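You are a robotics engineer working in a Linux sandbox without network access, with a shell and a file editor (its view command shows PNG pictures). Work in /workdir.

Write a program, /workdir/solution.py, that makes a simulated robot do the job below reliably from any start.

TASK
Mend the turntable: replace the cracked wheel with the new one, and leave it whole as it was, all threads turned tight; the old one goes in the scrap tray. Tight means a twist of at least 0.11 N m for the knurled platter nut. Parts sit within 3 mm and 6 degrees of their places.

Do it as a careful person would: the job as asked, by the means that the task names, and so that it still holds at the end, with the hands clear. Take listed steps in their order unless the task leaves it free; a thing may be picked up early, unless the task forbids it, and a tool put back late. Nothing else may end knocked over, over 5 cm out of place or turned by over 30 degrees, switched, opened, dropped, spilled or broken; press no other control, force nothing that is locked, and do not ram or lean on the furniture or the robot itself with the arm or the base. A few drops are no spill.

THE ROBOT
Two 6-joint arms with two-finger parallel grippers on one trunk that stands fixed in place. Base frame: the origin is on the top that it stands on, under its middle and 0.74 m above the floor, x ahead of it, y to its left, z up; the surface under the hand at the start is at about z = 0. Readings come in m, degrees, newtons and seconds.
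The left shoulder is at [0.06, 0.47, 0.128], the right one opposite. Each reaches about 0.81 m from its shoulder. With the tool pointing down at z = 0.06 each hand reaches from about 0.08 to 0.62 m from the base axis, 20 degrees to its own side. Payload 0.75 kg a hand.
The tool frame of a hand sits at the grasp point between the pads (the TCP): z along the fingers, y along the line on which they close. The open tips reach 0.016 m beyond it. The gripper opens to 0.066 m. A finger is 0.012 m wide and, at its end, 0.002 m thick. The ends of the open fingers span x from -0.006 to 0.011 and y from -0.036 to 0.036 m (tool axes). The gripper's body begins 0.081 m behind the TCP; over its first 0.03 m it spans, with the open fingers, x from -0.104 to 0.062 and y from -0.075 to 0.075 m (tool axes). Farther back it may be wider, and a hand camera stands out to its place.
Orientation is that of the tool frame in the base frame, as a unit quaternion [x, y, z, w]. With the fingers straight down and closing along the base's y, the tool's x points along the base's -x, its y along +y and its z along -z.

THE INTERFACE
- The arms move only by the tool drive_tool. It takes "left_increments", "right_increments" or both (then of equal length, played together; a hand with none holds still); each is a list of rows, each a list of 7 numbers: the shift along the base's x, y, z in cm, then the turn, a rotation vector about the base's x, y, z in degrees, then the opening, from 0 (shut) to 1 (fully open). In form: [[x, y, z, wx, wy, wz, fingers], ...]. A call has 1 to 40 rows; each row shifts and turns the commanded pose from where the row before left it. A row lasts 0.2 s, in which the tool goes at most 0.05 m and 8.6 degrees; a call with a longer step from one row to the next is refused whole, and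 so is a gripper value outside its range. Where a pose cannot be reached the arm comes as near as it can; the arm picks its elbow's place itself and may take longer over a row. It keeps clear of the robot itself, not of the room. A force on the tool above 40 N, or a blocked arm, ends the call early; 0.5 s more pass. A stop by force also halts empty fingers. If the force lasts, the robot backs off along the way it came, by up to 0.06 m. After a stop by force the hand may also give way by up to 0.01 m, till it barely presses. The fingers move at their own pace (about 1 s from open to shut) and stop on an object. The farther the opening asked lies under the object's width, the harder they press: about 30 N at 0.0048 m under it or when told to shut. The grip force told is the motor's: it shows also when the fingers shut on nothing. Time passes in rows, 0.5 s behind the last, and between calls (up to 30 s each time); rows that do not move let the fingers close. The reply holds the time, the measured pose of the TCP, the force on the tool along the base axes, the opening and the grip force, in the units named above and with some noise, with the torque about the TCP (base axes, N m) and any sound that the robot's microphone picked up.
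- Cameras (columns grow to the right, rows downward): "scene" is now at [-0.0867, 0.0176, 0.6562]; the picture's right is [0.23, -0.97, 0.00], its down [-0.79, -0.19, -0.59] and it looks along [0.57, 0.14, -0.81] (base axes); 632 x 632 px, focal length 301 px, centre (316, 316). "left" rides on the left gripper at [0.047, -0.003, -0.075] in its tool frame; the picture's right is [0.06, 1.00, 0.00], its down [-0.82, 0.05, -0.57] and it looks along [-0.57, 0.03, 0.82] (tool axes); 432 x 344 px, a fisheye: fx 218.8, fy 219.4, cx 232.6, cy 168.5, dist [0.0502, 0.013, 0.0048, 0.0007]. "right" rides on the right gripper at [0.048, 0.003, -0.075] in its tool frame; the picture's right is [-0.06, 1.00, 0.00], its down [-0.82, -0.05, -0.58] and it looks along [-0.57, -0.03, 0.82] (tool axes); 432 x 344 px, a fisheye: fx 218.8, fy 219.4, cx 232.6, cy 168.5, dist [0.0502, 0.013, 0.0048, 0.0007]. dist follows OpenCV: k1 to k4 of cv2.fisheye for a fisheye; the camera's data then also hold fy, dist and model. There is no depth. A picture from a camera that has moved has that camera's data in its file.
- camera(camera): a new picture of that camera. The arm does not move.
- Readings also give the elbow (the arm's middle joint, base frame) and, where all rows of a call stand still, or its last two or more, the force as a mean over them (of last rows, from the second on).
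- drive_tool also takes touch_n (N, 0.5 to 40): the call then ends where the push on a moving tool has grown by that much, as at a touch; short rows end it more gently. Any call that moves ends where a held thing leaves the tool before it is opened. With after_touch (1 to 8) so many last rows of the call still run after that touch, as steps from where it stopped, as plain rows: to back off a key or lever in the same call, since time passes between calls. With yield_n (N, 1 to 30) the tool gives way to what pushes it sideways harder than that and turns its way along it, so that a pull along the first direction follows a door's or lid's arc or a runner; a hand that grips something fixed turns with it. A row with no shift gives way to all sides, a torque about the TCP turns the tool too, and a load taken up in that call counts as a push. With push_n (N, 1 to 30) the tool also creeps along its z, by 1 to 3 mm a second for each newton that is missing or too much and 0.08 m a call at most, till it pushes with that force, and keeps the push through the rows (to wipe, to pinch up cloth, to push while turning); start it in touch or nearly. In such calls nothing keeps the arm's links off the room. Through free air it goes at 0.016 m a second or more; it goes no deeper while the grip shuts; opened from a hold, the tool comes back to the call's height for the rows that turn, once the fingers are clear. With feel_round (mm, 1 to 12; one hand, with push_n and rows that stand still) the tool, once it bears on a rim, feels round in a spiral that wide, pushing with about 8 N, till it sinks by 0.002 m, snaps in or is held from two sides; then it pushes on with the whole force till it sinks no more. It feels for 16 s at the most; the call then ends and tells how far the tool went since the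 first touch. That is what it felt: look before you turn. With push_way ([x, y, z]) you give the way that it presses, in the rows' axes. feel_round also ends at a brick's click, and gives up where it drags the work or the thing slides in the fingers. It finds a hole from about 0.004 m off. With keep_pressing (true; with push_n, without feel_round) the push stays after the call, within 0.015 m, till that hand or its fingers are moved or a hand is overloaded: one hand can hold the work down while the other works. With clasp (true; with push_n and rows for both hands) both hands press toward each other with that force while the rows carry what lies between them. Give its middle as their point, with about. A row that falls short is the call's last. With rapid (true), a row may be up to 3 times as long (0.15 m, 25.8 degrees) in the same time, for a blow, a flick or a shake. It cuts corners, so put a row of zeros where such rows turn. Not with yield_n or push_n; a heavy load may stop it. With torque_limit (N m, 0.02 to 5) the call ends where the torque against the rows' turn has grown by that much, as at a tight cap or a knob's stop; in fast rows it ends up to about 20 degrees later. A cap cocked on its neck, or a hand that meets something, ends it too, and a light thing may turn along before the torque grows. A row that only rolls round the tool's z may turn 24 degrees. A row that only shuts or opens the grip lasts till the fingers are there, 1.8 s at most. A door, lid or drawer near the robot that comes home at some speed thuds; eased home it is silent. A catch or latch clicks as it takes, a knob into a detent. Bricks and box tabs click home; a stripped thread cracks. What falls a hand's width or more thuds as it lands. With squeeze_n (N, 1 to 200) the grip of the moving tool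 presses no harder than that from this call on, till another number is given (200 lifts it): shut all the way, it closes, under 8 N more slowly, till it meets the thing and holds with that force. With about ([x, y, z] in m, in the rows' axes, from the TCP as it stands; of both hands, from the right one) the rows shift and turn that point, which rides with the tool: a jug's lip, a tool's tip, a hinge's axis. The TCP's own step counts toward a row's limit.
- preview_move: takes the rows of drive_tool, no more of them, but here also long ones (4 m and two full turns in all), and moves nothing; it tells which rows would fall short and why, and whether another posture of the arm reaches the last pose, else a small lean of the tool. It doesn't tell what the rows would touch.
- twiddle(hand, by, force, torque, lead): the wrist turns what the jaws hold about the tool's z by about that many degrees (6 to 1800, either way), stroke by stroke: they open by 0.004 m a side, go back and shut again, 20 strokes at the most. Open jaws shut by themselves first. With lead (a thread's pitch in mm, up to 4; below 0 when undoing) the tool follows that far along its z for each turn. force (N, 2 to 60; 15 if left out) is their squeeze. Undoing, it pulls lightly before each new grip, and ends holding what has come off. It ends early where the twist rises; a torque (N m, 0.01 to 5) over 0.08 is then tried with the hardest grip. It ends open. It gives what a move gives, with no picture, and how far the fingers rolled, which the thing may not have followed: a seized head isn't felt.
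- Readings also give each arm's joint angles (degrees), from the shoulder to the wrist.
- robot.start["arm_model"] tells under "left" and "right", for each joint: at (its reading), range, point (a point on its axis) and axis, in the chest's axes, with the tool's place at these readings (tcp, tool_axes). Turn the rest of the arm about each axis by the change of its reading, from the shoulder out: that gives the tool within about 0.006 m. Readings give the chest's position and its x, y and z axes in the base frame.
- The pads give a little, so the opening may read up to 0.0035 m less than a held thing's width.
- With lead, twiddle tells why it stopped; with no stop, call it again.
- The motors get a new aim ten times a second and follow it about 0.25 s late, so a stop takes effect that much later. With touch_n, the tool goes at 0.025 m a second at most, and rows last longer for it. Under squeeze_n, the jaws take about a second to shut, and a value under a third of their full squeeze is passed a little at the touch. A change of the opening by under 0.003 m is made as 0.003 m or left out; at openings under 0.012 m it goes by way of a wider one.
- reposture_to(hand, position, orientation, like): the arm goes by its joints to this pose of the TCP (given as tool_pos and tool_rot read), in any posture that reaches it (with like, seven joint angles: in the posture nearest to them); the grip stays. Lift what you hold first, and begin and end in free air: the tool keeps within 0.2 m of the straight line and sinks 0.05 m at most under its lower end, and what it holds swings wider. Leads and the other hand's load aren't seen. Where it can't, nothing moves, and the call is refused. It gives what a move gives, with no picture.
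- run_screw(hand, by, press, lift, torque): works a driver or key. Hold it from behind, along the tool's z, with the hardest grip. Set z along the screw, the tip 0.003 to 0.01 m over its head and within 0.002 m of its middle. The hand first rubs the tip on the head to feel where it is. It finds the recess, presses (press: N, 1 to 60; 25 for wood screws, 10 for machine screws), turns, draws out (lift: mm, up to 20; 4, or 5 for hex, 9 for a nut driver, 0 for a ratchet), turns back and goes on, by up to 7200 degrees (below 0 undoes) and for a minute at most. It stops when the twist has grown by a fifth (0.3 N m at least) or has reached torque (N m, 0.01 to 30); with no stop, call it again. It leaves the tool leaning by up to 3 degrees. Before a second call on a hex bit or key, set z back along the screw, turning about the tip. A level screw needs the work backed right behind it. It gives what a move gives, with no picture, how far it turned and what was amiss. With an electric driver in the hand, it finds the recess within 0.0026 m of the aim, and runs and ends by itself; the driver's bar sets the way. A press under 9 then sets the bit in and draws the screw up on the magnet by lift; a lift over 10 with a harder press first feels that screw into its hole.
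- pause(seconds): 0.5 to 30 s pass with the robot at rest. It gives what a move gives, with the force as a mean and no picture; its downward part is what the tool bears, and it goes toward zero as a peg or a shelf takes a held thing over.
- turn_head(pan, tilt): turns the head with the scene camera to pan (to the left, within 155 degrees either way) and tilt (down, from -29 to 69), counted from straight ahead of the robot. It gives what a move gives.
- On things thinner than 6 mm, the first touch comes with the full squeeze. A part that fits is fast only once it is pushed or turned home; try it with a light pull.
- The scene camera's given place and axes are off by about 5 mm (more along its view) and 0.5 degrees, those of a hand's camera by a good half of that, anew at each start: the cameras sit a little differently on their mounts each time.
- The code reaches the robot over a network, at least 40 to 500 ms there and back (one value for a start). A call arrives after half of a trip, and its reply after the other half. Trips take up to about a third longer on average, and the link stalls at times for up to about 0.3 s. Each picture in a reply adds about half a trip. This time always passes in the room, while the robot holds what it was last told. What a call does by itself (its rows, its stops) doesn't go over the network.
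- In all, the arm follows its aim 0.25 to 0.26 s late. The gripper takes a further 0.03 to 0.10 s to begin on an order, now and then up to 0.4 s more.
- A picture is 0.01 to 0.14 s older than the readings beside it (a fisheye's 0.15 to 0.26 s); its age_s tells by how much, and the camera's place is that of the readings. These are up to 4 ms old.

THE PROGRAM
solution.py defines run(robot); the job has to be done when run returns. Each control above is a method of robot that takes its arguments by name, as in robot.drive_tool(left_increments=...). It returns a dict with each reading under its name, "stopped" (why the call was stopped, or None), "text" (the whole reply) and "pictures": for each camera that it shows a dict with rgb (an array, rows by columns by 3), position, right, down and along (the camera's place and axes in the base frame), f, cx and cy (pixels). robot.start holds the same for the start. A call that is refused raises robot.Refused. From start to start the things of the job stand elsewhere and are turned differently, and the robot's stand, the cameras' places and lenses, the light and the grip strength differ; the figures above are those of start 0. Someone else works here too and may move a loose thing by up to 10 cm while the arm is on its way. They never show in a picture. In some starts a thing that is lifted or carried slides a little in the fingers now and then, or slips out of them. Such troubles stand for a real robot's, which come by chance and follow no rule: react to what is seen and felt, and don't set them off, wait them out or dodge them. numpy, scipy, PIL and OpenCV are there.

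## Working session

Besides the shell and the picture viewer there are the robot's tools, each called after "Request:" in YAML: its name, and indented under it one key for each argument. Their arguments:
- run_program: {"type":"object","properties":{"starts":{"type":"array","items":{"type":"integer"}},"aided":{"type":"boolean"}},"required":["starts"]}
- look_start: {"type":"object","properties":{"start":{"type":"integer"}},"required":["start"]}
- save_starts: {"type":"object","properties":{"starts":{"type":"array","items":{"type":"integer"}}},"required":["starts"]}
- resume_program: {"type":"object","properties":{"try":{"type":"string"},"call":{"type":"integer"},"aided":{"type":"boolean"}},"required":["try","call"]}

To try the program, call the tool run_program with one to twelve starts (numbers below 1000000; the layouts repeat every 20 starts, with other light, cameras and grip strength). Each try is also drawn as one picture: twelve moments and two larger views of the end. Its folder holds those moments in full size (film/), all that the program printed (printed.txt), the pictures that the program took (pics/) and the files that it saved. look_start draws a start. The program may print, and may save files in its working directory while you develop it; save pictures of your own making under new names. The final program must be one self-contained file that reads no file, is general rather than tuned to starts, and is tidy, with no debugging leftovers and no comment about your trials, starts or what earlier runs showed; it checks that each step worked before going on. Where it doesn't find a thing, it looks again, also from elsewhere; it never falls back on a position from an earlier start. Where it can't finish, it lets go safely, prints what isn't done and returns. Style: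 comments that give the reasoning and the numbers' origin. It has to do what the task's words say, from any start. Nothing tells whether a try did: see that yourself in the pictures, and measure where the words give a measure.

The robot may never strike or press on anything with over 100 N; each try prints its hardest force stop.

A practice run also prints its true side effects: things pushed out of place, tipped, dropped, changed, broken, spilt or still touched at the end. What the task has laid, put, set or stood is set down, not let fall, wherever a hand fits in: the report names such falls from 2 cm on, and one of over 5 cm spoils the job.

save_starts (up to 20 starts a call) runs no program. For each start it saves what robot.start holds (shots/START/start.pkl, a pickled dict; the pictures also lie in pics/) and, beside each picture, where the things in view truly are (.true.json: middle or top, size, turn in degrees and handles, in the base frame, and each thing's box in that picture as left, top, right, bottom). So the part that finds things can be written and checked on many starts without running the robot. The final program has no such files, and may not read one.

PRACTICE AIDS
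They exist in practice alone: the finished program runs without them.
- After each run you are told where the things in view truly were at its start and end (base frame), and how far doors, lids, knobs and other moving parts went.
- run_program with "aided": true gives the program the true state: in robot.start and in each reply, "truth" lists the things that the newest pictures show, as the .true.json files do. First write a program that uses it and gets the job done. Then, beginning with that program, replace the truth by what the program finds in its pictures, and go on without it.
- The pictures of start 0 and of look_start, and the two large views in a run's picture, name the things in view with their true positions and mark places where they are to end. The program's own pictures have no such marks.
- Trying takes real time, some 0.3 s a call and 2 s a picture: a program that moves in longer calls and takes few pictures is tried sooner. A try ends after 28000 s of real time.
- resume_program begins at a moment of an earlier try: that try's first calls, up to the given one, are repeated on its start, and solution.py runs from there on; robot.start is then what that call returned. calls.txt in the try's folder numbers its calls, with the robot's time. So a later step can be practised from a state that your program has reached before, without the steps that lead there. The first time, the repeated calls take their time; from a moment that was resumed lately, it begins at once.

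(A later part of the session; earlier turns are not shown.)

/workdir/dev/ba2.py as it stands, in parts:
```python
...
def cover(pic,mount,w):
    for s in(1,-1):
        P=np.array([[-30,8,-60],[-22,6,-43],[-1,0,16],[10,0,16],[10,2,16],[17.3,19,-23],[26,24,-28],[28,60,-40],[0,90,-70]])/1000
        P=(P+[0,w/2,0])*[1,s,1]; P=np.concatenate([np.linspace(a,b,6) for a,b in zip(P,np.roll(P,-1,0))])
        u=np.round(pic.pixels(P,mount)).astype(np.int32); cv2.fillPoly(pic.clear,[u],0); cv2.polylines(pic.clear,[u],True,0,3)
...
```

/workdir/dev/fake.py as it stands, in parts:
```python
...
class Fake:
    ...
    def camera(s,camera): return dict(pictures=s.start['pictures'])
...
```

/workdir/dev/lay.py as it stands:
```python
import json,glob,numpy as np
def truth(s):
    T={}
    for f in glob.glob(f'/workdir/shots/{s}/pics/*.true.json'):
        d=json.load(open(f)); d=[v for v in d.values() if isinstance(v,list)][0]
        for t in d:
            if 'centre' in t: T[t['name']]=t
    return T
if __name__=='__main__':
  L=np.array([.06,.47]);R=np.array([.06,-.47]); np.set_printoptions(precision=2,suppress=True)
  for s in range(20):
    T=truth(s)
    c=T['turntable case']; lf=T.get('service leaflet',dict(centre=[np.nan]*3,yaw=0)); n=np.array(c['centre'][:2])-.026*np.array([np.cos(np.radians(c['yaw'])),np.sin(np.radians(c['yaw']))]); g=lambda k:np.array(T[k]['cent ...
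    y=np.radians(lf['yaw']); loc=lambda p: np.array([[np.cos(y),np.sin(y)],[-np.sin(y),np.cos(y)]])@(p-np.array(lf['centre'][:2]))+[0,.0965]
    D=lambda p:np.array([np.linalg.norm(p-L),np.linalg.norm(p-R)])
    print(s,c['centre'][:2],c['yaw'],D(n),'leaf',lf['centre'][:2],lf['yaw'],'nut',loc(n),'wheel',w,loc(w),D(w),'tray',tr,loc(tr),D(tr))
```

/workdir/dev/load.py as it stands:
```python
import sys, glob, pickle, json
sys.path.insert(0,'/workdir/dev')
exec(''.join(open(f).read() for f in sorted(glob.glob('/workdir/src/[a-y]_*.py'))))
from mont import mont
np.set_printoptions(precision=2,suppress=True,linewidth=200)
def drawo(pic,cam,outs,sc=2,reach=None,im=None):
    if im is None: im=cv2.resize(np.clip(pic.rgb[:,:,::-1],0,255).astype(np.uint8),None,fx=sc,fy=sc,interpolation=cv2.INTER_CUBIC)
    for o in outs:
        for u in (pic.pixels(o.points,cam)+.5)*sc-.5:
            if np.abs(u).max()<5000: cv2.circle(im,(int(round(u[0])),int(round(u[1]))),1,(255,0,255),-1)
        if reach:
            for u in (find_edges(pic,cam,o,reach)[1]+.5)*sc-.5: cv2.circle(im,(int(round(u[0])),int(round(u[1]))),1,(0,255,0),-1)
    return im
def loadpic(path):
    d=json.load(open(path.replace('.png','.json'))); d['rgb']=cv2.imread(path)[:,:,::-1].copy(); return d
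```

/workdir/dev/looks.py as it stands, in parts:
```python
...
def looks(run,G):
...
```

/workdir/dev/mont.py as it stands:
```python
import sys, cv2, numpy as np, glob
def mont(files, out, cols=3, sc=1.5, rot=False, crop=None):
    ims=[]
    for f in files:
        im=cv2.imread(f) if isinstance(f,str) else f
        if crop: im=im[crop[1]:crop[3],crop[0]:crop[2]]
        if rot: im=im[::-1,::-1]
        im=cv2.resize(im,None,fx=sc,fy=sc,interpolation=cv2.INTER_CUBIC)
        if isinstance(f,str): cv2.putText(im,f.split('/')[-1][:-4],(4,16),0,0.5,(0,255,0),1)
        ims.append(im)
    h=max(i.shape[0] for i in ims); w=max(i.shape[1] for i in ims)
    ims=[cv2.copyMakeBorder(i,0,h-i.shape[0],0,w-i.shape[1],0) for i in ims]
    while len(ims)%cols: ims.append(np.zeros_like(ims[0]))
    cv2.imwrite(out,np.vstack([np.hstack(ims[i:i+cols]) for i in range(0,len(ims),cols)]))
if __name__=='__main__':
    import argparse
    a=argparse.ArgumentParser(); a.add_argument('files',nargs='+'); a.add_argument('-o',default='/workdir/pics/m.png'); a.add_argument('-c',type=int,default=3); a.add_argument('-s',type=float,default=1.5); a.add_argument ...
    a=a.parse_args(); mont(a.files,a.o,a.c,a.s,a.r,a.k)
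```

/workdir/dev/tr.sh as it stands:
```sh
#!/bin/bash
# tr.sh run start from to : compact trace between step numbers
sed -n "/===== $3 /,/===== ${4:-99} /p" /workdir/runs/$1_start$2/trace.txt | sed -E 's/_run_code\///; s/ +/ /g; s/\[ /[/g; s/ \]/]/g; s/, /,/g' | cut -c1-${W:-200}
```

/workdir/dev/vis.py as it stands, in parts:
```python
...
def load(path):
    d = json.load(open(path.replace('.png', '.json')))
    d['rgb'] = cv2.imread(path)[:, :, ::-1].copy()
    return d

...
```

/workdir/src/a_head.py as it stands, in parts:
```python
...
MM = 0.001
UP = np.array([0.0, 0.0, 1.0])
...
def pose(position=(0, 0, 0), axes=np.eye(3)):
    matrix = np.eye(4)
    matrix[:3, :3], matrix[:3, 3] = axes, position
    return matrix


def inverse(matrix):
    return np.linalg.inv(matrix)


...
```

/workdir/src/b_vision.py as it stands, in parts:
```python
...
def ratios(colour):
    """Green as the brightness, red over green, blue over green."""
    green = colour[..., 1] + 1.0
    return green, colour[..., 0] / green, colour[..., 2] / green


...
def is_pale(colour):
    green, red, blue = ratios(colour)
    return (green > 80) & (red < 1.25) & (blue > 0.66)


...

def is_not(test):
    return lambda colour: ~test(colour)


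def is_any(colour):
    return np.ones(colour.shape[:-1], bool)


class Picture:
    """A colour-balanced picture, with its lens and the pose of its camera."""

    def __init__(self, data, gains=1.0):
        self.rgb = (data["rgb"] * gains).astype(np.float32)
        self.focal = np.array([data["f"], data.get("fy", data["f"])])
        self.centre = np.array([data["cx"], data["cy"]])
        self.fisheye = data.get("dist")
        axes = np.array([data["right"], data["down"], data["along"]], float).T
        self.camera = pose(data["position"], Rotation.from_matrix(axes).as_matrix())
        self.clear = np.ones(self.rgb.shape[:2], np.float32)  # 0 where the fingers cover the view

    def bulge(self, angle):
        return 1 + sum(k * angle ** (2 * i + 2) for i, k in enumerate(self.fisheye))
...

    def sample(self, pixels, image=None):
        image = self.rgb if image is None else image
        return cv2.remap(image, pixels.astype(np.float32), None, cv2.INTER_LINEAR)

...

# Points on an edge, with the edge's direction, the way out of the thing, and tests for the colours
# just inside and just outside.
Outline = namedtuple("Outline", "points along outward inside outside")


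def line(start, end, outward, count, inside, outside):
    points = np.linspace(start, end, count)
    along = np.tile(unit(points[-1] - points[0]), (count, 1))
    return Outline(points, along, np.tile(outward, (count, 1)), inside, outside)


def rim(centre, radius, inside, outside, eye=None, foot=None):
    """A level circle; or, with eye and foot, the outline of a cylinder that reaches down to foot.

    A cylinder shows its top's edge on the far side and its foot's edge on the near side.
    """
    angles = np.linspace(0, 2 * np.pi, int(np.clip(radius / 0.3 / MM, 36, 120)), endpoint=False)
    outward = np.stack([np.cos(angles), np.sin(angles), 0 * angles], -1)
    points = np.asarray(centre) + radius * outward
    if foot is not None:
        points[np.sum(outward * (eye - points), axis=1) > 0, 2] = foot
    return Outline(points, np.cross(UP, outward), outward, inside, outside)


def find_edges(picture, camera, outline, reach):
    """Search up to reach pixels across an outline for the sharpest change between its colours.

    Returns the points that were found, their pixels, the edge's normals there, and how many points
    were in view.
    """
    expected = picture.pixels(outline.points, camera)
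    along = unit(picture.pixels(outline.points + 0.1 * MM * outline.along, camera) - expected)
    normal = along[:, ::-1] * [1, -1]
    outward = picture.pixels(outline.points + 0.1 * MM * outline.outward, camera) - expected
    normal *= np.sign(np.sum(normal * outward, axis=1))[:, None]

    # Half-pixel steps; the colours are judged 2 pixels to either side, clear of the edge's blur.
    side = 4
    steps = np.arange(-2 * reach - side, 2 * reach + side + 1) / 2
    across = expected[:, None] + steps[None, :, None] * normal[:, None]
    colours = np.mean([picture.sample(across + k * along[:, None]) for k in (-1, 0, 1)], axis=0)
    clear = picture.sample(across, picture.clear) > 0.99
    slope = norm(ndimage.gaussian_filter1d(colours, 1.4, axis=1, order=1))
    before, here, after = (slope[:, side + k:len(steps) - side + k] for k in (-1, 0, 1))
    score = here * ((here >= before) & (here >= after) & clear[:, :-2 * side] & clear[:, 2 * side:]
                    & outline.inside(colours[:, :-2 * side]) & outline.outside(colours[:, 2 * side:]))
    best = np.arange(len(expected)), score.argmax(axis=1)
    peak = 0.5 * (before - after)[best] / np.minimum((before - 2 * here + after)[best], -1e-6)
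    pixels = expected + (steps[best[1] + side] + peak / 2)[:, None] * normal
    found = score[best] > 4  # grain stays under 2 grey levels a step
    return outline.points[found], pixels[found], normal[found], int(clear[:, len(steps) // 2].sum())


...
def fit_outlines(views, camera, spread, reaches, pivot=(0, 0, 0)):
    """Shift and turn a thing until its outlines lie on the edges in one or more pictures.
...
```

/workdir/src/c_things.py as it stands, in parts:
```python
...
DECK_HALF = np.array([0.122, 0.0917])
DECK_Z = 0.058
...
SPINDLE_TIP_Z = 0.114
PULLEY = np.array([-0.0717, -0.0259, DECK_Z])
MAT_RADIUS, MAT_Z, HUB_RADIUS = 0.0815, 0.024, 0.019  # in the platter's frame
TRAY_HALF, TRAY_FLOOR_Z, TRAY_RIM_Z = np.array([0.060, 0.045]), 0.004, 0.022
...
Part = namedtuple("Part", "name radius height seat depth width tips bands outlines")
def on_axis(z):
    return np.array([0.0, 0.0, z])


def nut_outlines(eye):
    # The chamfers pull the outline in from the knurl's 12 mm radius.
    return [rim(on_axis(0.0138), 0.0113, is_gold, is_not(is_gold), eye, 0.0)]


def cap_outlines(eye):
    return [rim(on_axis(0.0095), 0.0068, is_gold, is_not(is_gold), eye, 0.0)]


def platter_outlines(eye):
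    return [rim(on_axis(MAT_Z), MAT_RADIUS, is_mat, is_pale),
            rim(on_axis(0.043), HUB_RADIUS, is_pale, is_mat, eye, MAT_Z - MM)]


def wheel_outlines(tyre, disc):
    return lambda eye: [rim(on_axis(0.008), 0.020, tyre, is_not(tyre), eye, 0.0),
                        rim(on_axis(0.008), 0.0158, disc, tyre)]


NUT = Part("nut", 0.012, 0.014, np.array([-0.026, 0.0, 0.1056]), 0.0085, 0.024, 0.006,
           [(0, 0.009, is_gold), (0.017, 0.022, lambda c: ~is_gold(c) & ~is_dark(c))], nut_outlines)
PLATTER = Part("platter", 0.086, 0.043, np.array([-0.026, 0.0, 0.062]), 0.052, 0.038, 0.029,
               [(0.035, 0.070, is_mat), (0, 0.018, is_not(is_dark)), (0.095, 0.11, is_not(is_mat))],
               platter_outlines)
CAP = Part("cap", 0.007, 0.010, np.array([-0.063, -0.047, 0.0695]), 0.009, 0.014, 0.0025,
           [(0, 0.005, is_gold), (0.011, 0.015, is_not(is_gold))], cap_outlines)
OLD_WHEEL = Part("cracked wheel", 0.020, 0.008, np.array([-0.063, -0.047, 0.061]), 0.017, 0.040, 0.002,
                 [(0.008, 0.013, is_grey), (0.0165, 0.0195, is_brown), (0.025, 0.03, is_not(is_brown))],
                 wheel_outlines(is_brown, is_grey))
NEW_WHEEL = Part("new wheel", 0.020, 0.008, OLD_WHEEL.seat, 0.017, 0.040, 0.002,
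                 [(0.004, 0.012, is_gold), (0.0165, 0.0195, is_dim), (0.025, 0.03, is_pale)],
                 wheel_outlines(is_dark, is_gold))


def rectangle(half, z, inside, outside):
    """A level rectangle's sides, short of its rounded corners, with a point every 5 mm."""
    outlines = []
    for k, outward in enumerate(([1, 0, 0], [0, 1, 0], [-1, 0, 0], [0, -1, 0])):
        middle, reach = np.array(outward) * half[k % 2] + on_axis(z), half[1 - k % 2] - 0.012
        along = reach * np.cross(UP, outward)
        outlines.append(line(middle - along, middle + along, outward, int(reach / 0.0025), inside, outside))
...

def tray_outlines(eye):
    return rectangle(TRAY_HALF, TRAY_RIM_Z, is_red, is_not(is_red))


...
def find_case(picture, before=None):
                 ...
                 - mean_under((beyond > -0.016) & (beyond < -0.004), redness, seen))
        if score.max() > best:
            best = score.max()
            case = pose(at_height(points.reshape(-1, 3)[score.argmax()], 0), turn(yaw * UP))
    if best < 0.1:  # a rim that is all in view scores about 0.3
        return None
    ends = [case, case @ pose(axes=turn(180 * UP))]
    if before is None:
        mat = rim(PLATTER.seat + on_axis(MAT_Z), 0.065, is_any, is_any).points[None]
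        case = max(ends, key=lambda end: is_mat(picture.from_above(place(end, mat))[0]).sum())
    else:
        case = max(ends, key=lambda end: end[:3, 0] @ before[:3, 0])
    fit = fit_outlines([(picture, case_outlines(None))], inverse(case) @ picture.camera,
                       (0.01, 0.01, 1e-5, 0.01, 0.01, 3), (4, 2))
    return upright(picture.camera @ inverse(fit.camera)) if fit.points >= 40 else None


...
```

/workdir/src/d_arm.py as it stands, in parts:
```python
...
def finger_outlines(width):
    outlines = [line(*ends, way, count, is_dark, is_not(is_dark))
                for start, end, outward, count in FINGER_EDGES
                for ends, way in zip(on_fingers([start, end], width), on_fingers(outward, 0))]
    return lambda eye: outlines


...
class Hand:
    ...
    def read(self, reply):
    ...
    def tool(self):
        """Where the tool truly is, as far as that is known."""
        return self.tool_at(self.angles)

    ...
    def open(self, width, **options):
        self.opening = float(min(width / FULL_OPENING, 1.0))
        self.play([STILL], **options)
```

View /workdir/pics/m.png

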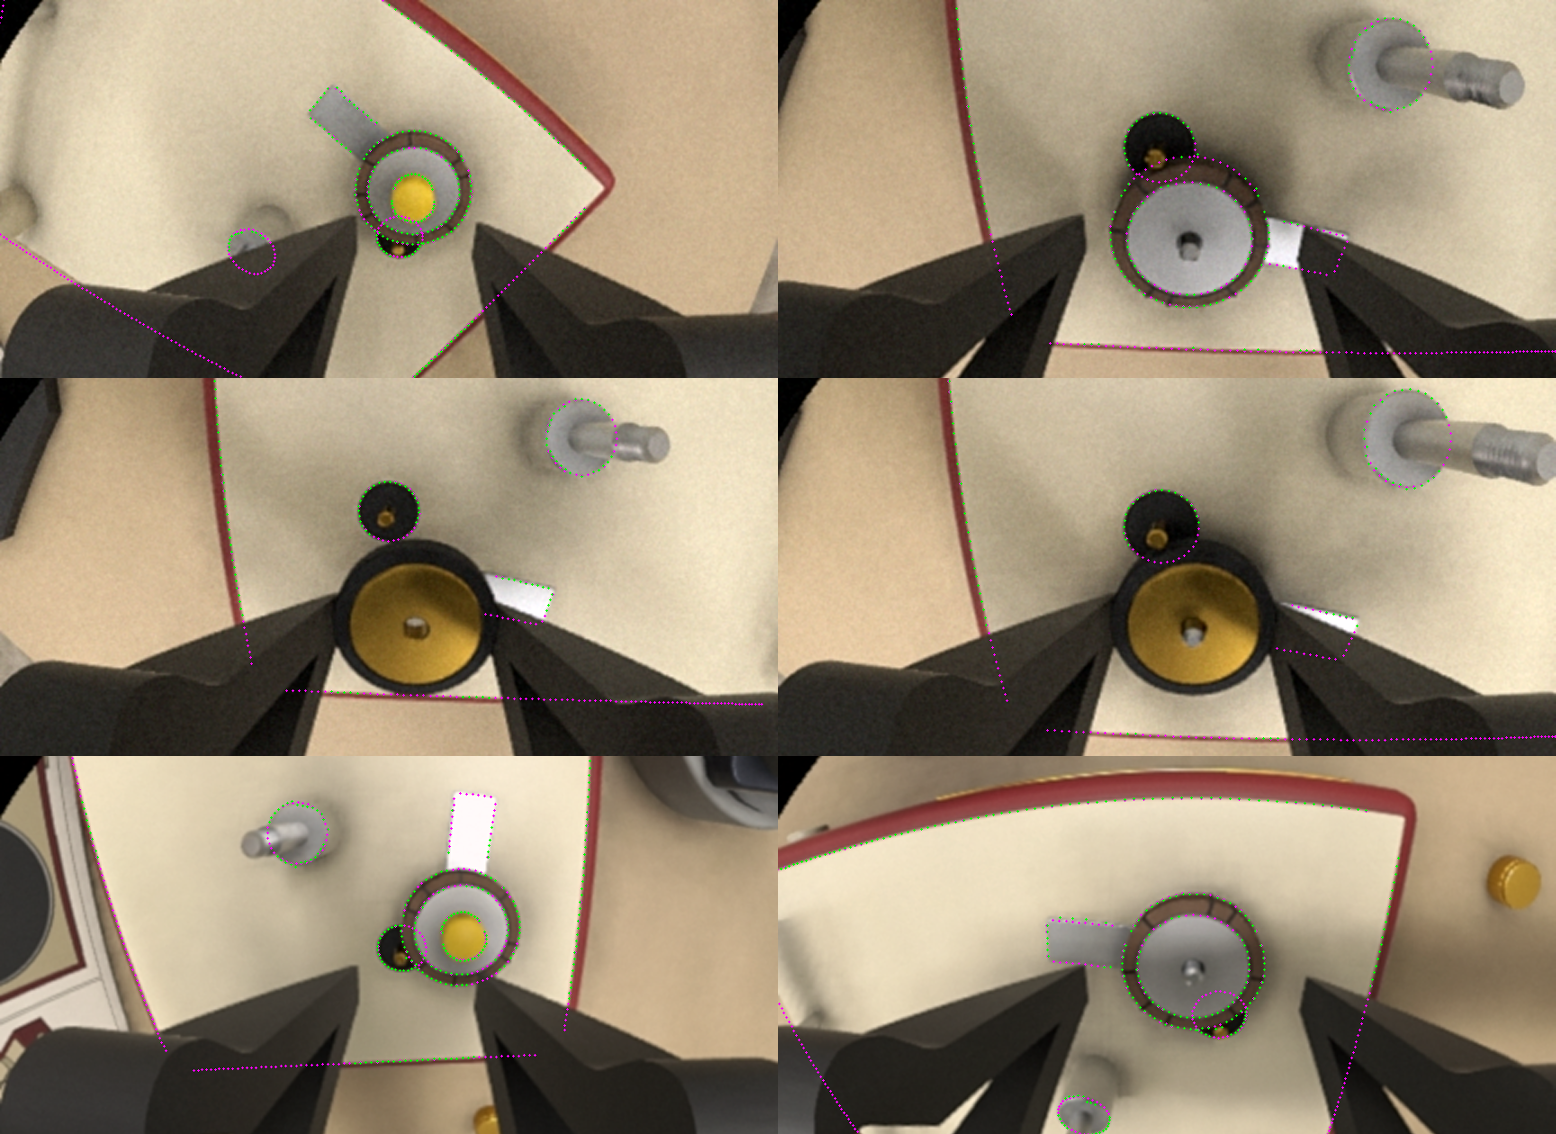

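```bash
cd /workdir
for s in 5 16; do W=150 dev/tr.sh 011 $s 4 5 | grep -E 'pull|bear|TRUTH|press True'; done; W=150 dev/tr.sh 011 5 2 4 | grep -vE 'creep|fit |press n' | tail -62
```

```text
 TRUTH platter (0.344,0.472,0.022) -26.0 0
 TRUTH wheel cap (0.207,0.18,0.074) -85.0 0
 TRUTH cracked wheel (0.207,0.18,0.065) -85.0 0
 press True at [186.35 66.24 76.73] goal [186.12 63.26 69.67]
 119 206.0 R remove_cap/bear_down n=5 p=[198.2 58.4 73.5] F=[0.3,2.3,21.5] Tz=0.04 w=0.0 q6=-2.2 
 120 207.6 R remove_cap/bear_down n=5 p=[198.3 58.3 73.4] F=[2.1,9.7,29.3] Tz=0.03 w=0.0 q6=-3.0 
 121 209.2 R remove_cap/bear_down n=5 p=[198.3 58.3 73.4] F=[2.2,8.1,31.6] Tz=0.02 w=0.0 q6=-3.0 
 122 210.2 L remove_cap/pull n=2 p=[205.5 180.8 86.6] F=[3.3,-5.4,-2.1] Tz=-0.03 w=12.5 q6=140.1 
 123 211.2 L remove_cap/pull n=2 p=[204.8 182.2 88.8] F=[-0.9,1.0,-4.6] Tz=-0.01 w=12.5 q6=140.1 
 124 212.3 L remove_cap/pull n=2 p=[205. 181.4 90.6] F=[-0.8,0.6,-5.2] Tz=-0.02 w=12.5 q6=140.1 
 125 213.3 L remove_cap/pull n=2 p=[204.9 182. 92.6] F=[0.1,0.2,-4.7] Tz=0.01 w=12.5 q6=140.1 
 126 214.3 L remove_cap/pull n=2 p=[204.8 181.6 94.8] F=[-0.2,-1.8,-3.4] Tz=-0.03 w=12.5 q6=140.2 
 127 215.3 L remove_cap/pull n=2 p=[204.5 181.8 95.8] F=[0.3,0.1,-5.0] Tz=-0.01 w=12.5 q6=140.2 
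 128 216.3 L remove_cap/pull n=2 p=[204.7 181.7 98.3] F=[1.1,0.0,-5.3] Tz=0.02 w=12.5 q6=140.2 
 pull True at [201.89 181.58 101.21] goal [201.89 181.58 101.21]
 TRUTH wheel cap (0.206,0.18,0.089) -82.0 1
 TRUTH cracked wheel (0.207,0.179,0.065) -85.0 0
 press True at [298.79 206.3 76.69] goal [298.64 206.78 72.11]
 TRUTH platter (0.322,0.475,0.022) -16.0 0
 TRUTH wheel cap (0.139,0.082,0.074) -95.0 0
 TRUTH cracked wheel (0.139,0.082,0.065) -95.0 0
 press True at [113.87 -26.68 76.52] goal [113.9 -27.33 74.17]
 131 225.7 R remove_cap/bear_down n=5 p=[120.9 -48.7 71.1] F=[0.6,5.3,20.8] Tz=0.02 w=0.0 q6=-6.6 
 132 227.4 R remove_cap/bear_down n=5 p=[121.1 -49.2 71.1] F=[1.2,5.9,27.6] Tz=0.02 w=0.0 q6=-6.4 
 133 229.1 R remove_cap/bear_down n=5 p=[121.2 -49.1 71.1] F=[0.9,6.8,30.2] Tz=0.05 w=0.0 q6=-7.2 
 134 230.1 L remove_cap/pull n=2 p=[137. 77.6 86.2] F=[-2.5,3.3,-0.2] Tz=-0.08 w=13.0 q6=160.6 
 135 231.2 L remove_cap/pull n=2 p=[136.9 77.6 86.2] F=[-2.9,1.9,-2.0] Tz=-0.05 w=13.0 q6=160.6 
 136 232.3 L remove_cap/pull n=2 p=[137.4 77.9 89.2] F=[-1.9,-4.9,-6.5] Tz=-0.01 w=12.8 q6=160.7 ['heard: pop']
 137 233.3 L remove_cap/pull n=2 p=[138.5 78.7 91.6] F=[-1.8,-0.7,-4.1] Tz=0.02 w=12.8 q6=160.7 
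 138 234.4 L remove_cap/pull n=2 p=[143.1 81. 94.] F=[0.2,-3.4,-2.6] Tz=-0.01 w=12.8 q6=160.7 
 139 235.6 L remove_cap/pull n=2 p=[143.1 81. 94.2] F=[0.0,-0.3,-4.7] Tz=-0.01 w=12.8 q6=160.7 
 140 236.6 L remove_cap/pull n=2 p=[143.4 81.4 96.8] F=[0.7,-0.2,-4.3] Tz=-0.02 w=12.8 q6=160.7 
 141 237.7 L remove_cap/pull n=2 p=[143.4 81.1 99.] F=[-0.5,-0.8,-4.7] Tz=0.02 w=12.8 q6=160.7 
 pull True at [135.42 94.02 100.29] goal [135.42 94.02 100.29]
 TRUTH wheel cap (0.145,0.085,0.087) -94.0 1
 TRUTH cracked wheel (0.139,0.082,0.065) -94.0 0
 press True at [228. 98.87 76.52] goal [228. 99.31 74.23]
 33 45.8 L remove_nut/open n=1 p=[254.5 144.1 123.3] F=[0.7,-1.8,0.2] Tz=0.03 w=34.0 q6=161.5 
 34 49.2 L remove_nut/roll_to n=14 p=[255.6 145.7 123.3] F=[-0.4,-0.2,1.7] Tz=0.02 w=34.0 q6=-161.0 
 35 50.2 L remove_nut/grip/open n=1 p=[255. 144.8 123.3] F=[-0.1,0.1,2.3] Tz=-0.01 w=22.7 q6=-161.6 
 36 53.6 L remove_nut/roll_to n=14 p=[254.6 144.3 123.4] F=[1.1,-0.3,2.7] Tz=0.0 w=22.2 q6=161.5 
 37 54.6 L remove_nut/open n=1 p=[255.1 144.6 123.4] F=[-0.6,0.3,-0.3] Tz=0.0 w=34.3 q6=162.0 
 38 58.0 L remove_nut/roll_to n=14 p=[255.3 144.5 123.4] F=[0.2,0.0,0.9] Tz=-0.02 w=34.3 q6=-161.8 
 39 59.2 L remove_nut/grip/open n=1 p=[255.3 144.4 123.4] F=[0.6,-1.1,0.3] Tz=-0.01 w=21.5 q6=-161.8 
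 40 62.6 L remove_nut/roll_to n=14 p=[254.7 144. 123.6] F=[0.2,-0.4,1.2] Tz=0.01 w=21.3 q6=161.4 
 41 63.6 L remove_nut/open n=1 p=[255.4 144.6 123.5] F=[0.1,1.2,1.2] Tz=0.0 w=34.3 q6=161.9 
 42 67.0 L remove_nut/roll_to n=14 p=[255.7 145.1 123.5] F=[-0.3,1.0,0.1] Tz=-0.03 w=34.3 q6=-161.8 
 43 68.0 L remove_nut/grip/open n=1 p=[255.3 145. 123.3] F=[-0.8,1.8,-0.5] Tz=0.03 w=21.7 q6=-161.9 
 44 71.5 L remove_nut/roll_to n=14 p=[254.9 144.6 123.5] F=[1.4,-0.6,5.4] Tz=-0.03 w=21.3 q6=161.4 
 45 72.9 L remove_nut/open n=1 p=[254.9 144.5 123.5] F=[0.5,-1.2,1.8] Tz=0.01 w=34.3 q6=161.5 
 46 76.3 L remove_nut/roll_to n=14 p=[255.9 144.4 123.4] F=[0.1,-0.8,1.4] Tz=-0.04 w=34.3 q6=-161.4 
 47 77.5 L remove_nut/grip/open n=1 p=[255.8 144.4 123.4] F=[1.0,0.8,0.5] Tz=0.01 w=21.7 q6=-161.6 
 48 80.9 L remove_nut/roll_to n=14 p=[254.8 143.8 123.7] F=[0.3,-0.3,1.0] Tz=0.0 w=21.3 q6=161.5 
 49 81.9 L remove_nut/open n=1 p=[255.3 144.2 123.7] F=[-1.2,1.7,0.3] Tz=-0.04 w=34.3 q6=162.0 
 50 85.3 L remove_nut/roll_to n=14 p=[255.9 144.5 123.5] F=[-0.1,-1.4,2.2] Tz=-0.01 w=34.3 q6=-161.8 
 51 86.3 L remove_nut/grip/open n=1 p=[255.8 144.4 123.5] F=[1.0,-1.1,0.3] Tz=0.0 w=21.7 q6=-161.9 
 52 89.7 L remove_nut/roll_to n=14 p=[254.7 144.1 123.6] F=[-0.2,-0.1,0.5] Tz=-0.02 w=21.3 q6=161.1 
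 53 90.7 L remove_nut/open n=1 p=[255.3 144.4 123.5] F=[-0.2,0.3,1.0] Tz=0.04 w=34.3 q6=161.8 
 54 94.1 L remove_nut/roll_to n=14 p=[255.8 144.3 123.2] F=[-0.4,0.3,1.1] Tz=-0.06 w=34.3 q6=-161.6 
 55 95.1 L remove_nut/grip/open n=1 p=[256.2 144.5 123.3] F=[1.2,-1.8,0.9] Tz=0.02 w=21.7 q6=-161.7 
 56 98.5 L remove_nut/roll_to n=14 p=[254.8 144.2 123.5] F=[-1.4,1.7,2.6] Tz=-0.02 w=21.3 q6=161.2 
 57 99.5 L remove_nut/pull n=2 p=[254.7 144.1 123.5] F=[-0.5,1.8,0.8] Tz=0.01 w=21.3 q6=161.2 
 58 100.5 L remove_nut/pull n=2 p=[254.7 144.1 123.6] F=[3.3,-3.0,-0.2] Tz=-0.01 w=21.3 q6=160.8 
 59 101.5 L remove_nut/pull n=2 p=[253.4 144.8 126.5] F=[-3.9,5.2,-3.1] Tz=-0.02 w=21.3 q6=160.9 
 60 102.5 L remove_nut/pull n=2 p=[252.4 143.9 130.] F=[1.1,-0.6,-4.6] Tz=-0.03 w=21.3 q6=160.9 
 61 103.5 L remove_nut/pull n=2 p=[252.2 144.2 131.6] F=[-0.6,0.2,-5.1] Tz=-0.01 w=21.3 q6=160.9 
 pull True at [249.22 145.04 132.32] goal [249.22 145.04 132.32]
 62 cam left remove_nut/lifted/look
 TRUTH knurled platter nut (0.254,0.148,0.127) -9.0 0
 held nut [-1.57 0.13 12.21] tilt [-0.46 -0.51] off seat [-1.1 -3.46 14.53]
 63 112.3 L set_down/travel/arrive n=40 p=[260.8 336.9 158.] F=[4.4,-3.3,1.5] Tz=0.03 w=21.3 q6=-0.6 
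 64 115.7 L set_down/travel/arrive n=14 p=[263. 334. 25.7] F=[0.9,-0.8,2.8] Tz=0.06 w=21.3 q6=-0.5 
 press True at [253.88 335.43 16.46] goal [253.64 335.78 13.96]
 69 121.2 L set_down/let_go/relax n=3 p=[257.2 335.2 16.1] F=[0.5,0.0,-2.0] Tz=-0.02 w=21.3 q6=-0.6 
 70 122.2 L set_down/let_go/open n=1 p=[258.4 337.6 16.1] F=[1.3,2.4,0.0] Tz=-0.06 w=40.0 q6=-0.5 
 71 124.0 L let_go/rise/go n=6 p=[257.6 337.9 39.3] F=[1.0,0.8,-4.6] Tz=0.0 w=40.3 q6=-1.1 
===== 3 remove_platter call 71
 72 125.4 L take/reach_round/open n=1 p=[257.6 337.9 39.3] F=[0.5,-0.1,-1.5] Tz=-0.01 w=54.2 q6=-1.1 
 73 130.4 L reach_round/travel/arrive n=22 p=[258. 142.4 150.7] F=[0.6,-1.7,3.6] Tz=0.01 w=54.2 q6=-0.4 
 75 cam left see_part/see_case/look
 TRUTH knurled platter nut (0.259,0.336,0.007) -146.0 0
 case [254.14 119.88] -85.4 tool in case [-23.63 2.51 147.98] tilt [-0.23 -0.03] offs [0. -0.07 -0.05 -0.44 0.66 0.] shift [-2.53 -2.45 -0.02]
 part platter [252.03 145.79 62.] in tool [2.9 -1.32 85.99]
 77 cam left see_part/see_case/look
 case [254.14 119.88] -85.7 tool in case [-24.25 -0.28 111.27] tilt [-0.24 0.05] offs [0. -0.08 -0.05 -0.36 0.69 -0.] shift [-2.46 -2.18 0.37]
 part platter [252.2 145.81 62.] in tool [1.28 0.9 49.27]
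 79 136.3 L take/grip/open n=1 p=[255.2 143.8 105.1] F=[1.1,-2.7,8.1] Tz=0.02 w=37.0 q6=-0.3 
 80 139.3 L take/rise/go n=12 p=[253.1 145.1 165.] F=[1.3,-0.7,-7.4] Tz=0.01 w=37.0 q6=-0.7 
 81 cam left take/lifted/look
 TRUTH turntable case (0.259,0.121,0.057) -85.0 0
 TRUTH platter (0.255,0.149,0.143) -84.0 1
 held platter [1.27 -0.07 44.08] tilt [0.54 0.07] off seat [-1.34 -2.95 60.14]
 82 148.1 L set_down/travel/arrive n=40 p=[356.7 477.8 74.6] F=[-3.4,0.0,-1.8] Tz=-0.02 w=37.0 q6=-0.8 
 83 149.5 L set_down/travel/arrive n=4 p=[350. 472.9 57.5] F=[-0.5,0.0,0.8] Tz=0.03 w=37.0 q6=-0.4 
 press True at [341.38 470.3 45.38] goal [341.27 470.07 44.98]
 89 156.1 L set_down/let_go/relax n=3 p=[345.8 471.5 44.5] F=[2.8,-0.7,-0.4] Tz=-0.03 w=37.0 q6=-0.9 
 90 157.1 L set_down/let_go/open n=1 p=[345.8 471.4 44.5] F=[1.5,0.0,-2.2] Tz=0.01 w=54.0 q6=-0.8 
 91 159.1 L let_go/rise/go n=7 p=[344. 470.7 73.5] F=[-0.2,0.6,-5.4] Tz=0.02 w=54.0 q6=-0.1 
===== 4 remove_cap call 91
```

```bash
cd /workdir && grep -h -o "[0-9]* *[0-9.]* [LR] [a-z_/]* .*heard.*" runs/0{08,09,10,11}_start*/trace.txt | sed -E 's/p=.*\[.heard/ heard/' ; cp -r src src_v1 && python3 - <<'E'
import re
p='src/b_vision.py'; s=open(p).read()
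s=s.replace('''def is_not(test):
    return lambda colour: ~test(colour)


def is_any(colour):
    return np.ones(colour.shape[:-1], bool)

''','''def is_not(test):
    return lambda colour: ~test(colour)


# Tests for an edge take the colours just inside and just outside it. Those that compare the two
# hold in shadows too.

def between(inner, outer=None):
    outer = outer or is_not(inner)
    return lambda inside, outside: inner(inside) & outer(outside)


def is_darker(inside, outside):
    return (inside[..., 1] < 0.7 * outside[..., 1]) & (inside[..., 1] < 110)


def is_bluer(inside, outside):
    """Steel against the cream deck: blue over green is about 0.95 against 0.83."""
    return (ratios(inside)[2] > ratios(outside)[2] + 0.05) & is_pale(outside) & (inside[..., 1] > 50)

''')
s=s.replace('''    def sample(self, pixels, image=None):''','''    def cover(self, pixels):
        """Mark a polygon as hiding what lies behind it."""
        border = [np.round(pixels).astype(np.int32)]
        cv2.fillPoly(self.clear, border, 0)
        cv2.polylines(self.clear, border, True, 0, 3)

    def sample(self, pixels, image=None):''')
s=s.replace("# 0 where the fingers cover the view","# 0 where the view is covered")
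s=s.replace('''# Points on an edge, with the edge's direction, the way out of the thing, and tests for the colours
# just inside and just outside.
Outline = namedtuple("Outline", "points along outward inside outside")''','''# Points on an edge, with the edge's direction, the way out of the thing, and the edge's test.
Outline = namedtuple("Outline", "points along outward test")''')
s=s.replace("def line(start, end, outward, count, inside, outside):","def line(start, end, outward, count, test):")
s=s.replace("np.tile(outward, (count, 1)), inside, outside)","np.tile(outward, (count, 1)), test)")
s=s.replace("def rim(centre, radius, inside, outside, eye=None, foot=None):","def rim(centre, radius, test, eye=None, foot=None):")
s=s.replace("outward, inside, outside)\n\n\ndef find_edges","outward, test)\n\n\ndef find_edges")
s=s.replace("& outline.inside(colours[:, :-2 * side]) & outline.outside(colours[:, 2 * side:]))","& outline.test(colours[:, :-2 * side], colours[:, 2 * side:]))")
open(p,'w').write(s)

p='src/c_things.py'; s=open(p).read()
s=s.replace("PULLEY = np.array([-0.0717, -0.0259, DECK_Z])\n","""SPINDLE, PIN = np.array([-0.0264, 0.0001, 0.0]), np.array([-0.0635, -0.0467, 0.0])
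MOTOR, MOTOR_RADIUS = np.array([-0.0720, -0.0258, DECK_Z]), 0.00885  # the black ring round its shaft
COLLAR, COLLAR_RADIUS = np.array([-0.0269, 0.0003, 0.0791]), 0.0089  # the step on which the platter rests
""")
a=s.index("def nut_outlines"); b=s.index("def tray_outlines")
s=s[:a]+'''def nut_outlines(eye):
    # Rounded edges pull each outline in a little from the part's full size.
    return [rim(on_axis(0.0138), 0.0113, between(is_gold), eye, 0.0)]


def cap_outlines(eye):
    return [rim(on_axis(0.0087), 0.00675, between(is_gold), eye, 0.0)]


def platter_outlines(eye):
    return [rim(on_axis(MAT_Z), MAT_RADIUS, between(is_mat, is_pale)),
            rim(on_axis(0.043), HUB_RADIUS, between(is_pale, is_mat), eye, MAT_Z - MM)]


def wheel_outlines(is_disc):
    def disc_edge(inside, outside):
        return is_disc(inside) & is_darker(outside, inside)

    return lambda eye: [rim(on_axis(0.0068), 0.020, is_darker, eye, 0.0002), rim(on_axis(0.0071), 0.0157, disc_edge)]


NUT = Part("nut", 0.012, 0.014, SPINDLE + on_axis(0.1056), 0.0085, 0.024, 0.003,
           [(0, 0.009, is_gold), (0.017, 0.022, is_not(is_gold))], nut_outlines)
PLATTER = Part("platter", 0.086, 0.043, SPINDLE + on_axis(0.062), 0.052, 0.038, 0.029,
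               [(0.035, 0.070, is_mat), (0, 0.018, is_not(is_dark)), (0.095, 0.11, is_not(is_mat))],
               platter_outlines)
CAP = Part("cap", 0.007, 0.010, PIN + on_axis(0.069), 0.009, 0.014, 0.0025,
           [(0, 0.005, is_gold), (0.011, 0.015, is_not(is_gold))], cap_outlines)
OLD_WHEEL = Part("cracked wheel", 0.020, 0.008, PIN + on_axis(0.061), 0.017, 0.040, 0.002,
                 [(0.008, 0.013, is_grey), (0.0165, 0.0195, is_dim), (0.025, 0.03, is_not(is_brown))],
                 wheel_outlines(is_not(is_gold)))
NEW_WHEEL = Part("new wheel", 0.020, 0.008, OLD_WHEEL.seat, 0.017, 0.040, 0.002,
                 [(0.004, 0.012, is_gold), (0.0165, 0.0195, is_dim), (0.025, 0.03, is_pale)],
                 wheel_outlines(is_gold))


def rectangle(half, z, test):
    """A level rectangle's sides, short of its rounded corners, with a point every 3 mm."""
    outlines = []
    for k, outward in enumerate(([1, 0, 0], [0, 1, 0], [-1, 0, 0], [0, -1, 0])):
        middle, reach = np.array(outward) * half[k % 2] + on_axis(z), half[1 - k % 2] - 0.012
        along = reach * np.cross(UP, outward)
        outlines.append(line(middle - along, middle + along, outward, int(2 * reach / 0.003), test))
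    return outlines


def deck_outlines(eye):
    return rectangle(DECK_HALF, DECK_Z, between(is_pale, is_red))


def case_outlines(top):
    """The deck's edge, the seated part on top if there is one, and what shows with the platter off."""
    def outlines(eye):
        found = deck_outlines(eye)
        if top is not None:
            found += [o._replace(points=o.points + top.seat) for o in top.outlines(eye - top.seat)]
        if top is not PLATTER:
            found += [rim(MOTOR, MOTOR_RADIUS, between(is_dark, is_pale)), rim(COLLAR, COLLAR_RADIUS, is_bluer)]
        return found

    return outlines


'''+s[b:]
s=s.replace("rectangle(TRAY_HALF, TRAY_RIM_Z, is_red, is_not(is_red))","rectangle(TRAY_HALF, TRAY_RIM_Z, between(is_red))")
s=s.replace("0.065, is_any, is_any).points","0.065, None).points")
s=s.replace("[(picture, case_outlines(None))]","[(picture, deck_outlines)]").replace("if fit.points >= 40 else None","if fit.points >= 60 else None")
open(p,'w').write(s)
p='src/d_arm.py'; s=open(p).read()
s=s.replace("count, is_dark, is_not(is_dark))","count, between(is_dark))")
open(p,'w').write(s)
E
cat > /tmp/t.py <<'E'
exec(open('/workdir/dev/load.py').read())
from looks import looks
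import copy
ims=[]
for r in ('011_start0','011_start5','011_start16'):
    L=looks(r,globals())
    tr=open(f'runs/{r}/trace.txt').read()
    import re
    for m in re.finditer(r'(\d+) cam \w+ \S+\n((?:        .*\n)*)',tr):
        n=int(m[1]); 
        if n not in L: continue
        l=L[n]; p=l['pic']; tool=p.camera@inverse(l['mount'])
        for kind,name,v in re.findall(r'        (part|held) ([a-z ]+) \[([^\]]*)\]',m[2]):
            part={q.name:q for q in (NUT,PLATTER,CAP,OLD_WHEEL,NEW_WHEEL)}[name]; v=np.array(v.split(),float)/1000
            if kind=='part' and v[2]>.03: continue
            g=pose(v) if kind=='part' else tool@l['hold']
            f=fit_outlines([(p,part.outlines)],inverse(g)@p.camera,(.003,.003,.003,2,2,.01),(10,6,4,2,2),on_axis(part.height/2))
            s=inverse(tool)@p.camera@inverse(f.camera)
            print(r,n,kind,name,f.points,round(f.share,2),s[:3,3]*1000,np.degrees(s[:2,2]),'was',(inverse(tool)@g)[:3,3]*1000)
            if kind=='held': ims.append(drawo(p,f.camera,part.outlines(f.camera[:3,3]),3,2)[200:600,500:900])
p=L[211]['pic'];l=L[211];g=p.camera@inverse(l['mount'])@l['hold'];f=fit_outlines([(p,OLD_WHEEL.outlines)],inverse(g)@p.camera,(.003,.003,.003,2,2,.01),(10,6,4,2,2),on_axis(.004));print(f.points,f.share);ims.append(drawo(p,f.camera,OLD_WHEEL.outlines(f.camera[:3,3]),3,2)[200:600,500:900])
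mont(ims,'pics/m.png',6,.7)
E
python3 /tmp/t.py
```

```text
121  236.1 L _run_code/remove_cap/pull n=2  heard: pop']
136  232.3 L _run_code/remove_cap/pull n=2  heard: pop']
114  195.4 R _run_code/remove_cap/go n=15  heard: pop']
112  198.4 R _run_code/remove_cap/press n=2  heard: pop']
011_start0 65 held nut 20 0.87 [ 0.38  0.13 13.02] [-0.59 -0.08] was [ 1.02  0.37 12.86]
011_start0 87 held platter 70 0.72 [ 1.6  -0.33 44.26] [0.12 0.46] was [ 1.81  0.   43.97]
011_start0 128 held cap 17 0.94 [ 4.05  0.03 15.2 ] [-1.28 -1.48] was [ 3.56  0.   16.36]
011_start0 153 held cracked wheel 93 0.93 [ 1.91  0.06 15.61] [0.53 0.16] was [ 1.63  0.   16.54]
011_start0 167 part cracked wheel 118 1.0 [-77.84 -39.44  47.56] [-0.53  1.83] was [-79.53 -39.98  49.91]
011_start0 170 part cracked wheel 108 0.92 [ 6.22 -1.76 28.88] [0.27 2.11] was [ 6.01 -1.74 30.31]
011_start0 173 part cracked wheel 106 0.9 [ 1.89 -0.26 34.85] [0.88 1.39] was [ 1.7  -0.23 36.25]
011_start0 175 part cracked wheel 104 0.88 [ 2.1   0.37 20.26] [0.92 2.  ] was [ 1.86  0.37 21.7 ]
011_start0 179 held cracked wheel 85 0.85 [ 1.8  -0.19 16.42] [1.83 1.43] was [ 1.67  0.   17.89]
011_start0 194 part new wheel 118 1.0 [-6.63  5.5  47.98] [-1.38  0.27] was [-7.02  5.54 49.69]
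011_start0 197 part new wheel 118 1.0 [ 2.45  0.29 33.05] [-0.77  0.3 ] was [ 2.2   0.3  34.54]
011_start0 200 part new wheel 118 1.0 [ 1.72  0.23 20.54] [-0.93  0.06] was [ 1.45  0.22 21.98]
011_start0 204 held new wheel 96 0.96 [ 1.16 -0.06 16.51] [-0.8   0.06] was [ 1.4  -0.   17.86]
011_start0 219 part new wheel 118 1.0 [-8.23 -1.41 49.28] [-0.04  0.11] was [-8.62 -1.42 50.97]
011_start0 225 part new wheel 118 1.0 [ 3.43  0.06 27.96] [0.71 0.17] was [ 3.19  0.06 29.41]
011_start0 228 part new wheel 118 1.0 [ 3.05 -0.36 20.22] [-0.04 -0.36] was [ 2.77 -0.37 21.72]
011_start0 233 held new wheel 92 0.92 [ 2.41  0.07 15.89] [ 1.45 -0.38] was [ 1.78  0.   16.84]
011_start0 236 held new wheel 91 0.91 [ 2.3   0.06 16.1 ] [2.04 0.32] was [ 2.27  0.08 17.12]
011_start0 239 held new wheel 90 0.9 [ 2.33  0.05 16.05] [2.05 0.43] was [ 2.17  0.08 17.3 ]
011_start5 62 held nut 22 0.88 [-1.62  0.11 12.29] [-0.52 -0.42] was [-0.61 -0.36 12.34]
011_start5 81 held platter 65 0.65 [ 1.27 -0.07 44.07] [0.57 0.06] was [ 1.69  0.   44.27]
011_start5 132 held cap 17 0.85 [ 3.15  0.12 14.91] [-1.15 -0.96] was [ 2.02  0.   17.48]
011_start5 156 held cracked wheel 92 0.93 [ 1.59 -0.04 14.39] [0.39 0.38] was [ 2.1   0.   15.77]
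011_start5 172 part cracked wheel 106 0.9 [-1.07  3.43 50.58] [ 1.07 -0.38] was [-1.31  3.39 52.02]
011_start5 175 part cracked wheel 114 0.97 [ 1.24 -0.45 33.49] [2.5  0.14] was [ 1.04 -0.47 34.88]
011_start5 178 part cracked wheel 113 0.96 [ 1.87 -0.21 19.57] [ 1.69 -0.65] was [ 1.64 -0.21 20.92]
011_start5 182 held cracked wheel 82 0.81 [ 1.72  0.03 17.09] [1.99 0.02] was [ 1.67  0.   17.82]
011_start5 201 part new wheel 118 1.0 [ 0.44  4.5  50.8 ] [ 1.72 -0.9 ] was [ 0.31  4.49 52.13]
011_start5 204 part new wheel 118 1.0 [ 2.49  0.14 35.54] [ 1.43 -0.4 ] was [ 2.3   0.12 36.9 ]
011_start5 206 part new wheel 118 1.0 [ 2.74 -0.44 21.3 ] [ 1.08 -0.32] was [ 2.52 -0.47 22.65]
011_start5 210 held new wheel 97 0.97 [ 0.99 -0.   16.06] [ 1.71 -0.81] was [ 0.97  0.   17.95]
011_start5 227 part new wheel 118 1.0 [-0.24  2.66 51.25] [-0.1  -0.54] was [-0.5   2.68 52.79]
011_start5 230 part new wheel 112 0.95 [ 1.6  -0.48 33.4 ] [-0.37 -0.28] was [ 1.34 -0.49 34.91]
011_start5 232 part new wheel 108 0.92 [ 2.08 -0.59 20.26] [-0.05 -0.59] was [ 1.76 -0.6  21.8 ]
011_start5 237 held new wheel 82 0.83 [ 1.74  0.07 15.34] [-0.25  0.14] was [ 1.29  0.   16.97]
011_start5 240 held new wheel 94 0.96 [ 1.45  0.06 16.02] [ 2.15 -0.49] was [ 1.3   0.07 17.04]
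011_start5 242 held new wheel 94 0.96 [ 1.45  0.08 16.01] [ 2.16 -0.48] was [ 1.31  0.07 17.16]
011_start16 65 held nut 19 0.79 [-0.88  0.02 13.01] [-0.05  0.15] was [-0.68  0.4  13.83]
011_start16 87 held platter 71 0.73 [ 1.31  0.18 44.74] [-0.06 -0.24] was [ 2.25 -0.   44.6 ]
011_start16 145 held cap 18 0.9 [ 3.08  0.29 15.57] [-0.83 -2.85] was [ 2.45 -0.   17.46]
011_start16 170 held cracked wheel 97 0.97 [ 2.11  0.05 17.28] [-1.21 -0.16] was [ 2.08  0.   17.1 ]
011_start16 192 part cracked wheel 89 0.75 [-11.33   4.12  48.75] [-1.58 -1.47] was [-11.61   4.11  50.32]
011_start16 199 part cracked wheel 90 0.76 [ 3.45  2.39 30.41] [-4.73 -4.54] was [ 3.39  2.46 31.84]
011_start16 202 part cracked wheel 103 0.87 [ 1.86  0.6  33.78] [-1.99 -1.85] was [ 1.7   0.6  35.28]
011_start16 205 part cracked wheel 108 0.92 [ 2.61  0.55 34.32] [-1.09 -0.74] was [ 2.42  0.54 35.84]
011_start16 207 part cracked wheel 107 0.91 [ 2.45 -0.46 21.34] [-1.19 -0.88] was [ 2.23 -0.52 22.83]
72 0.72
```

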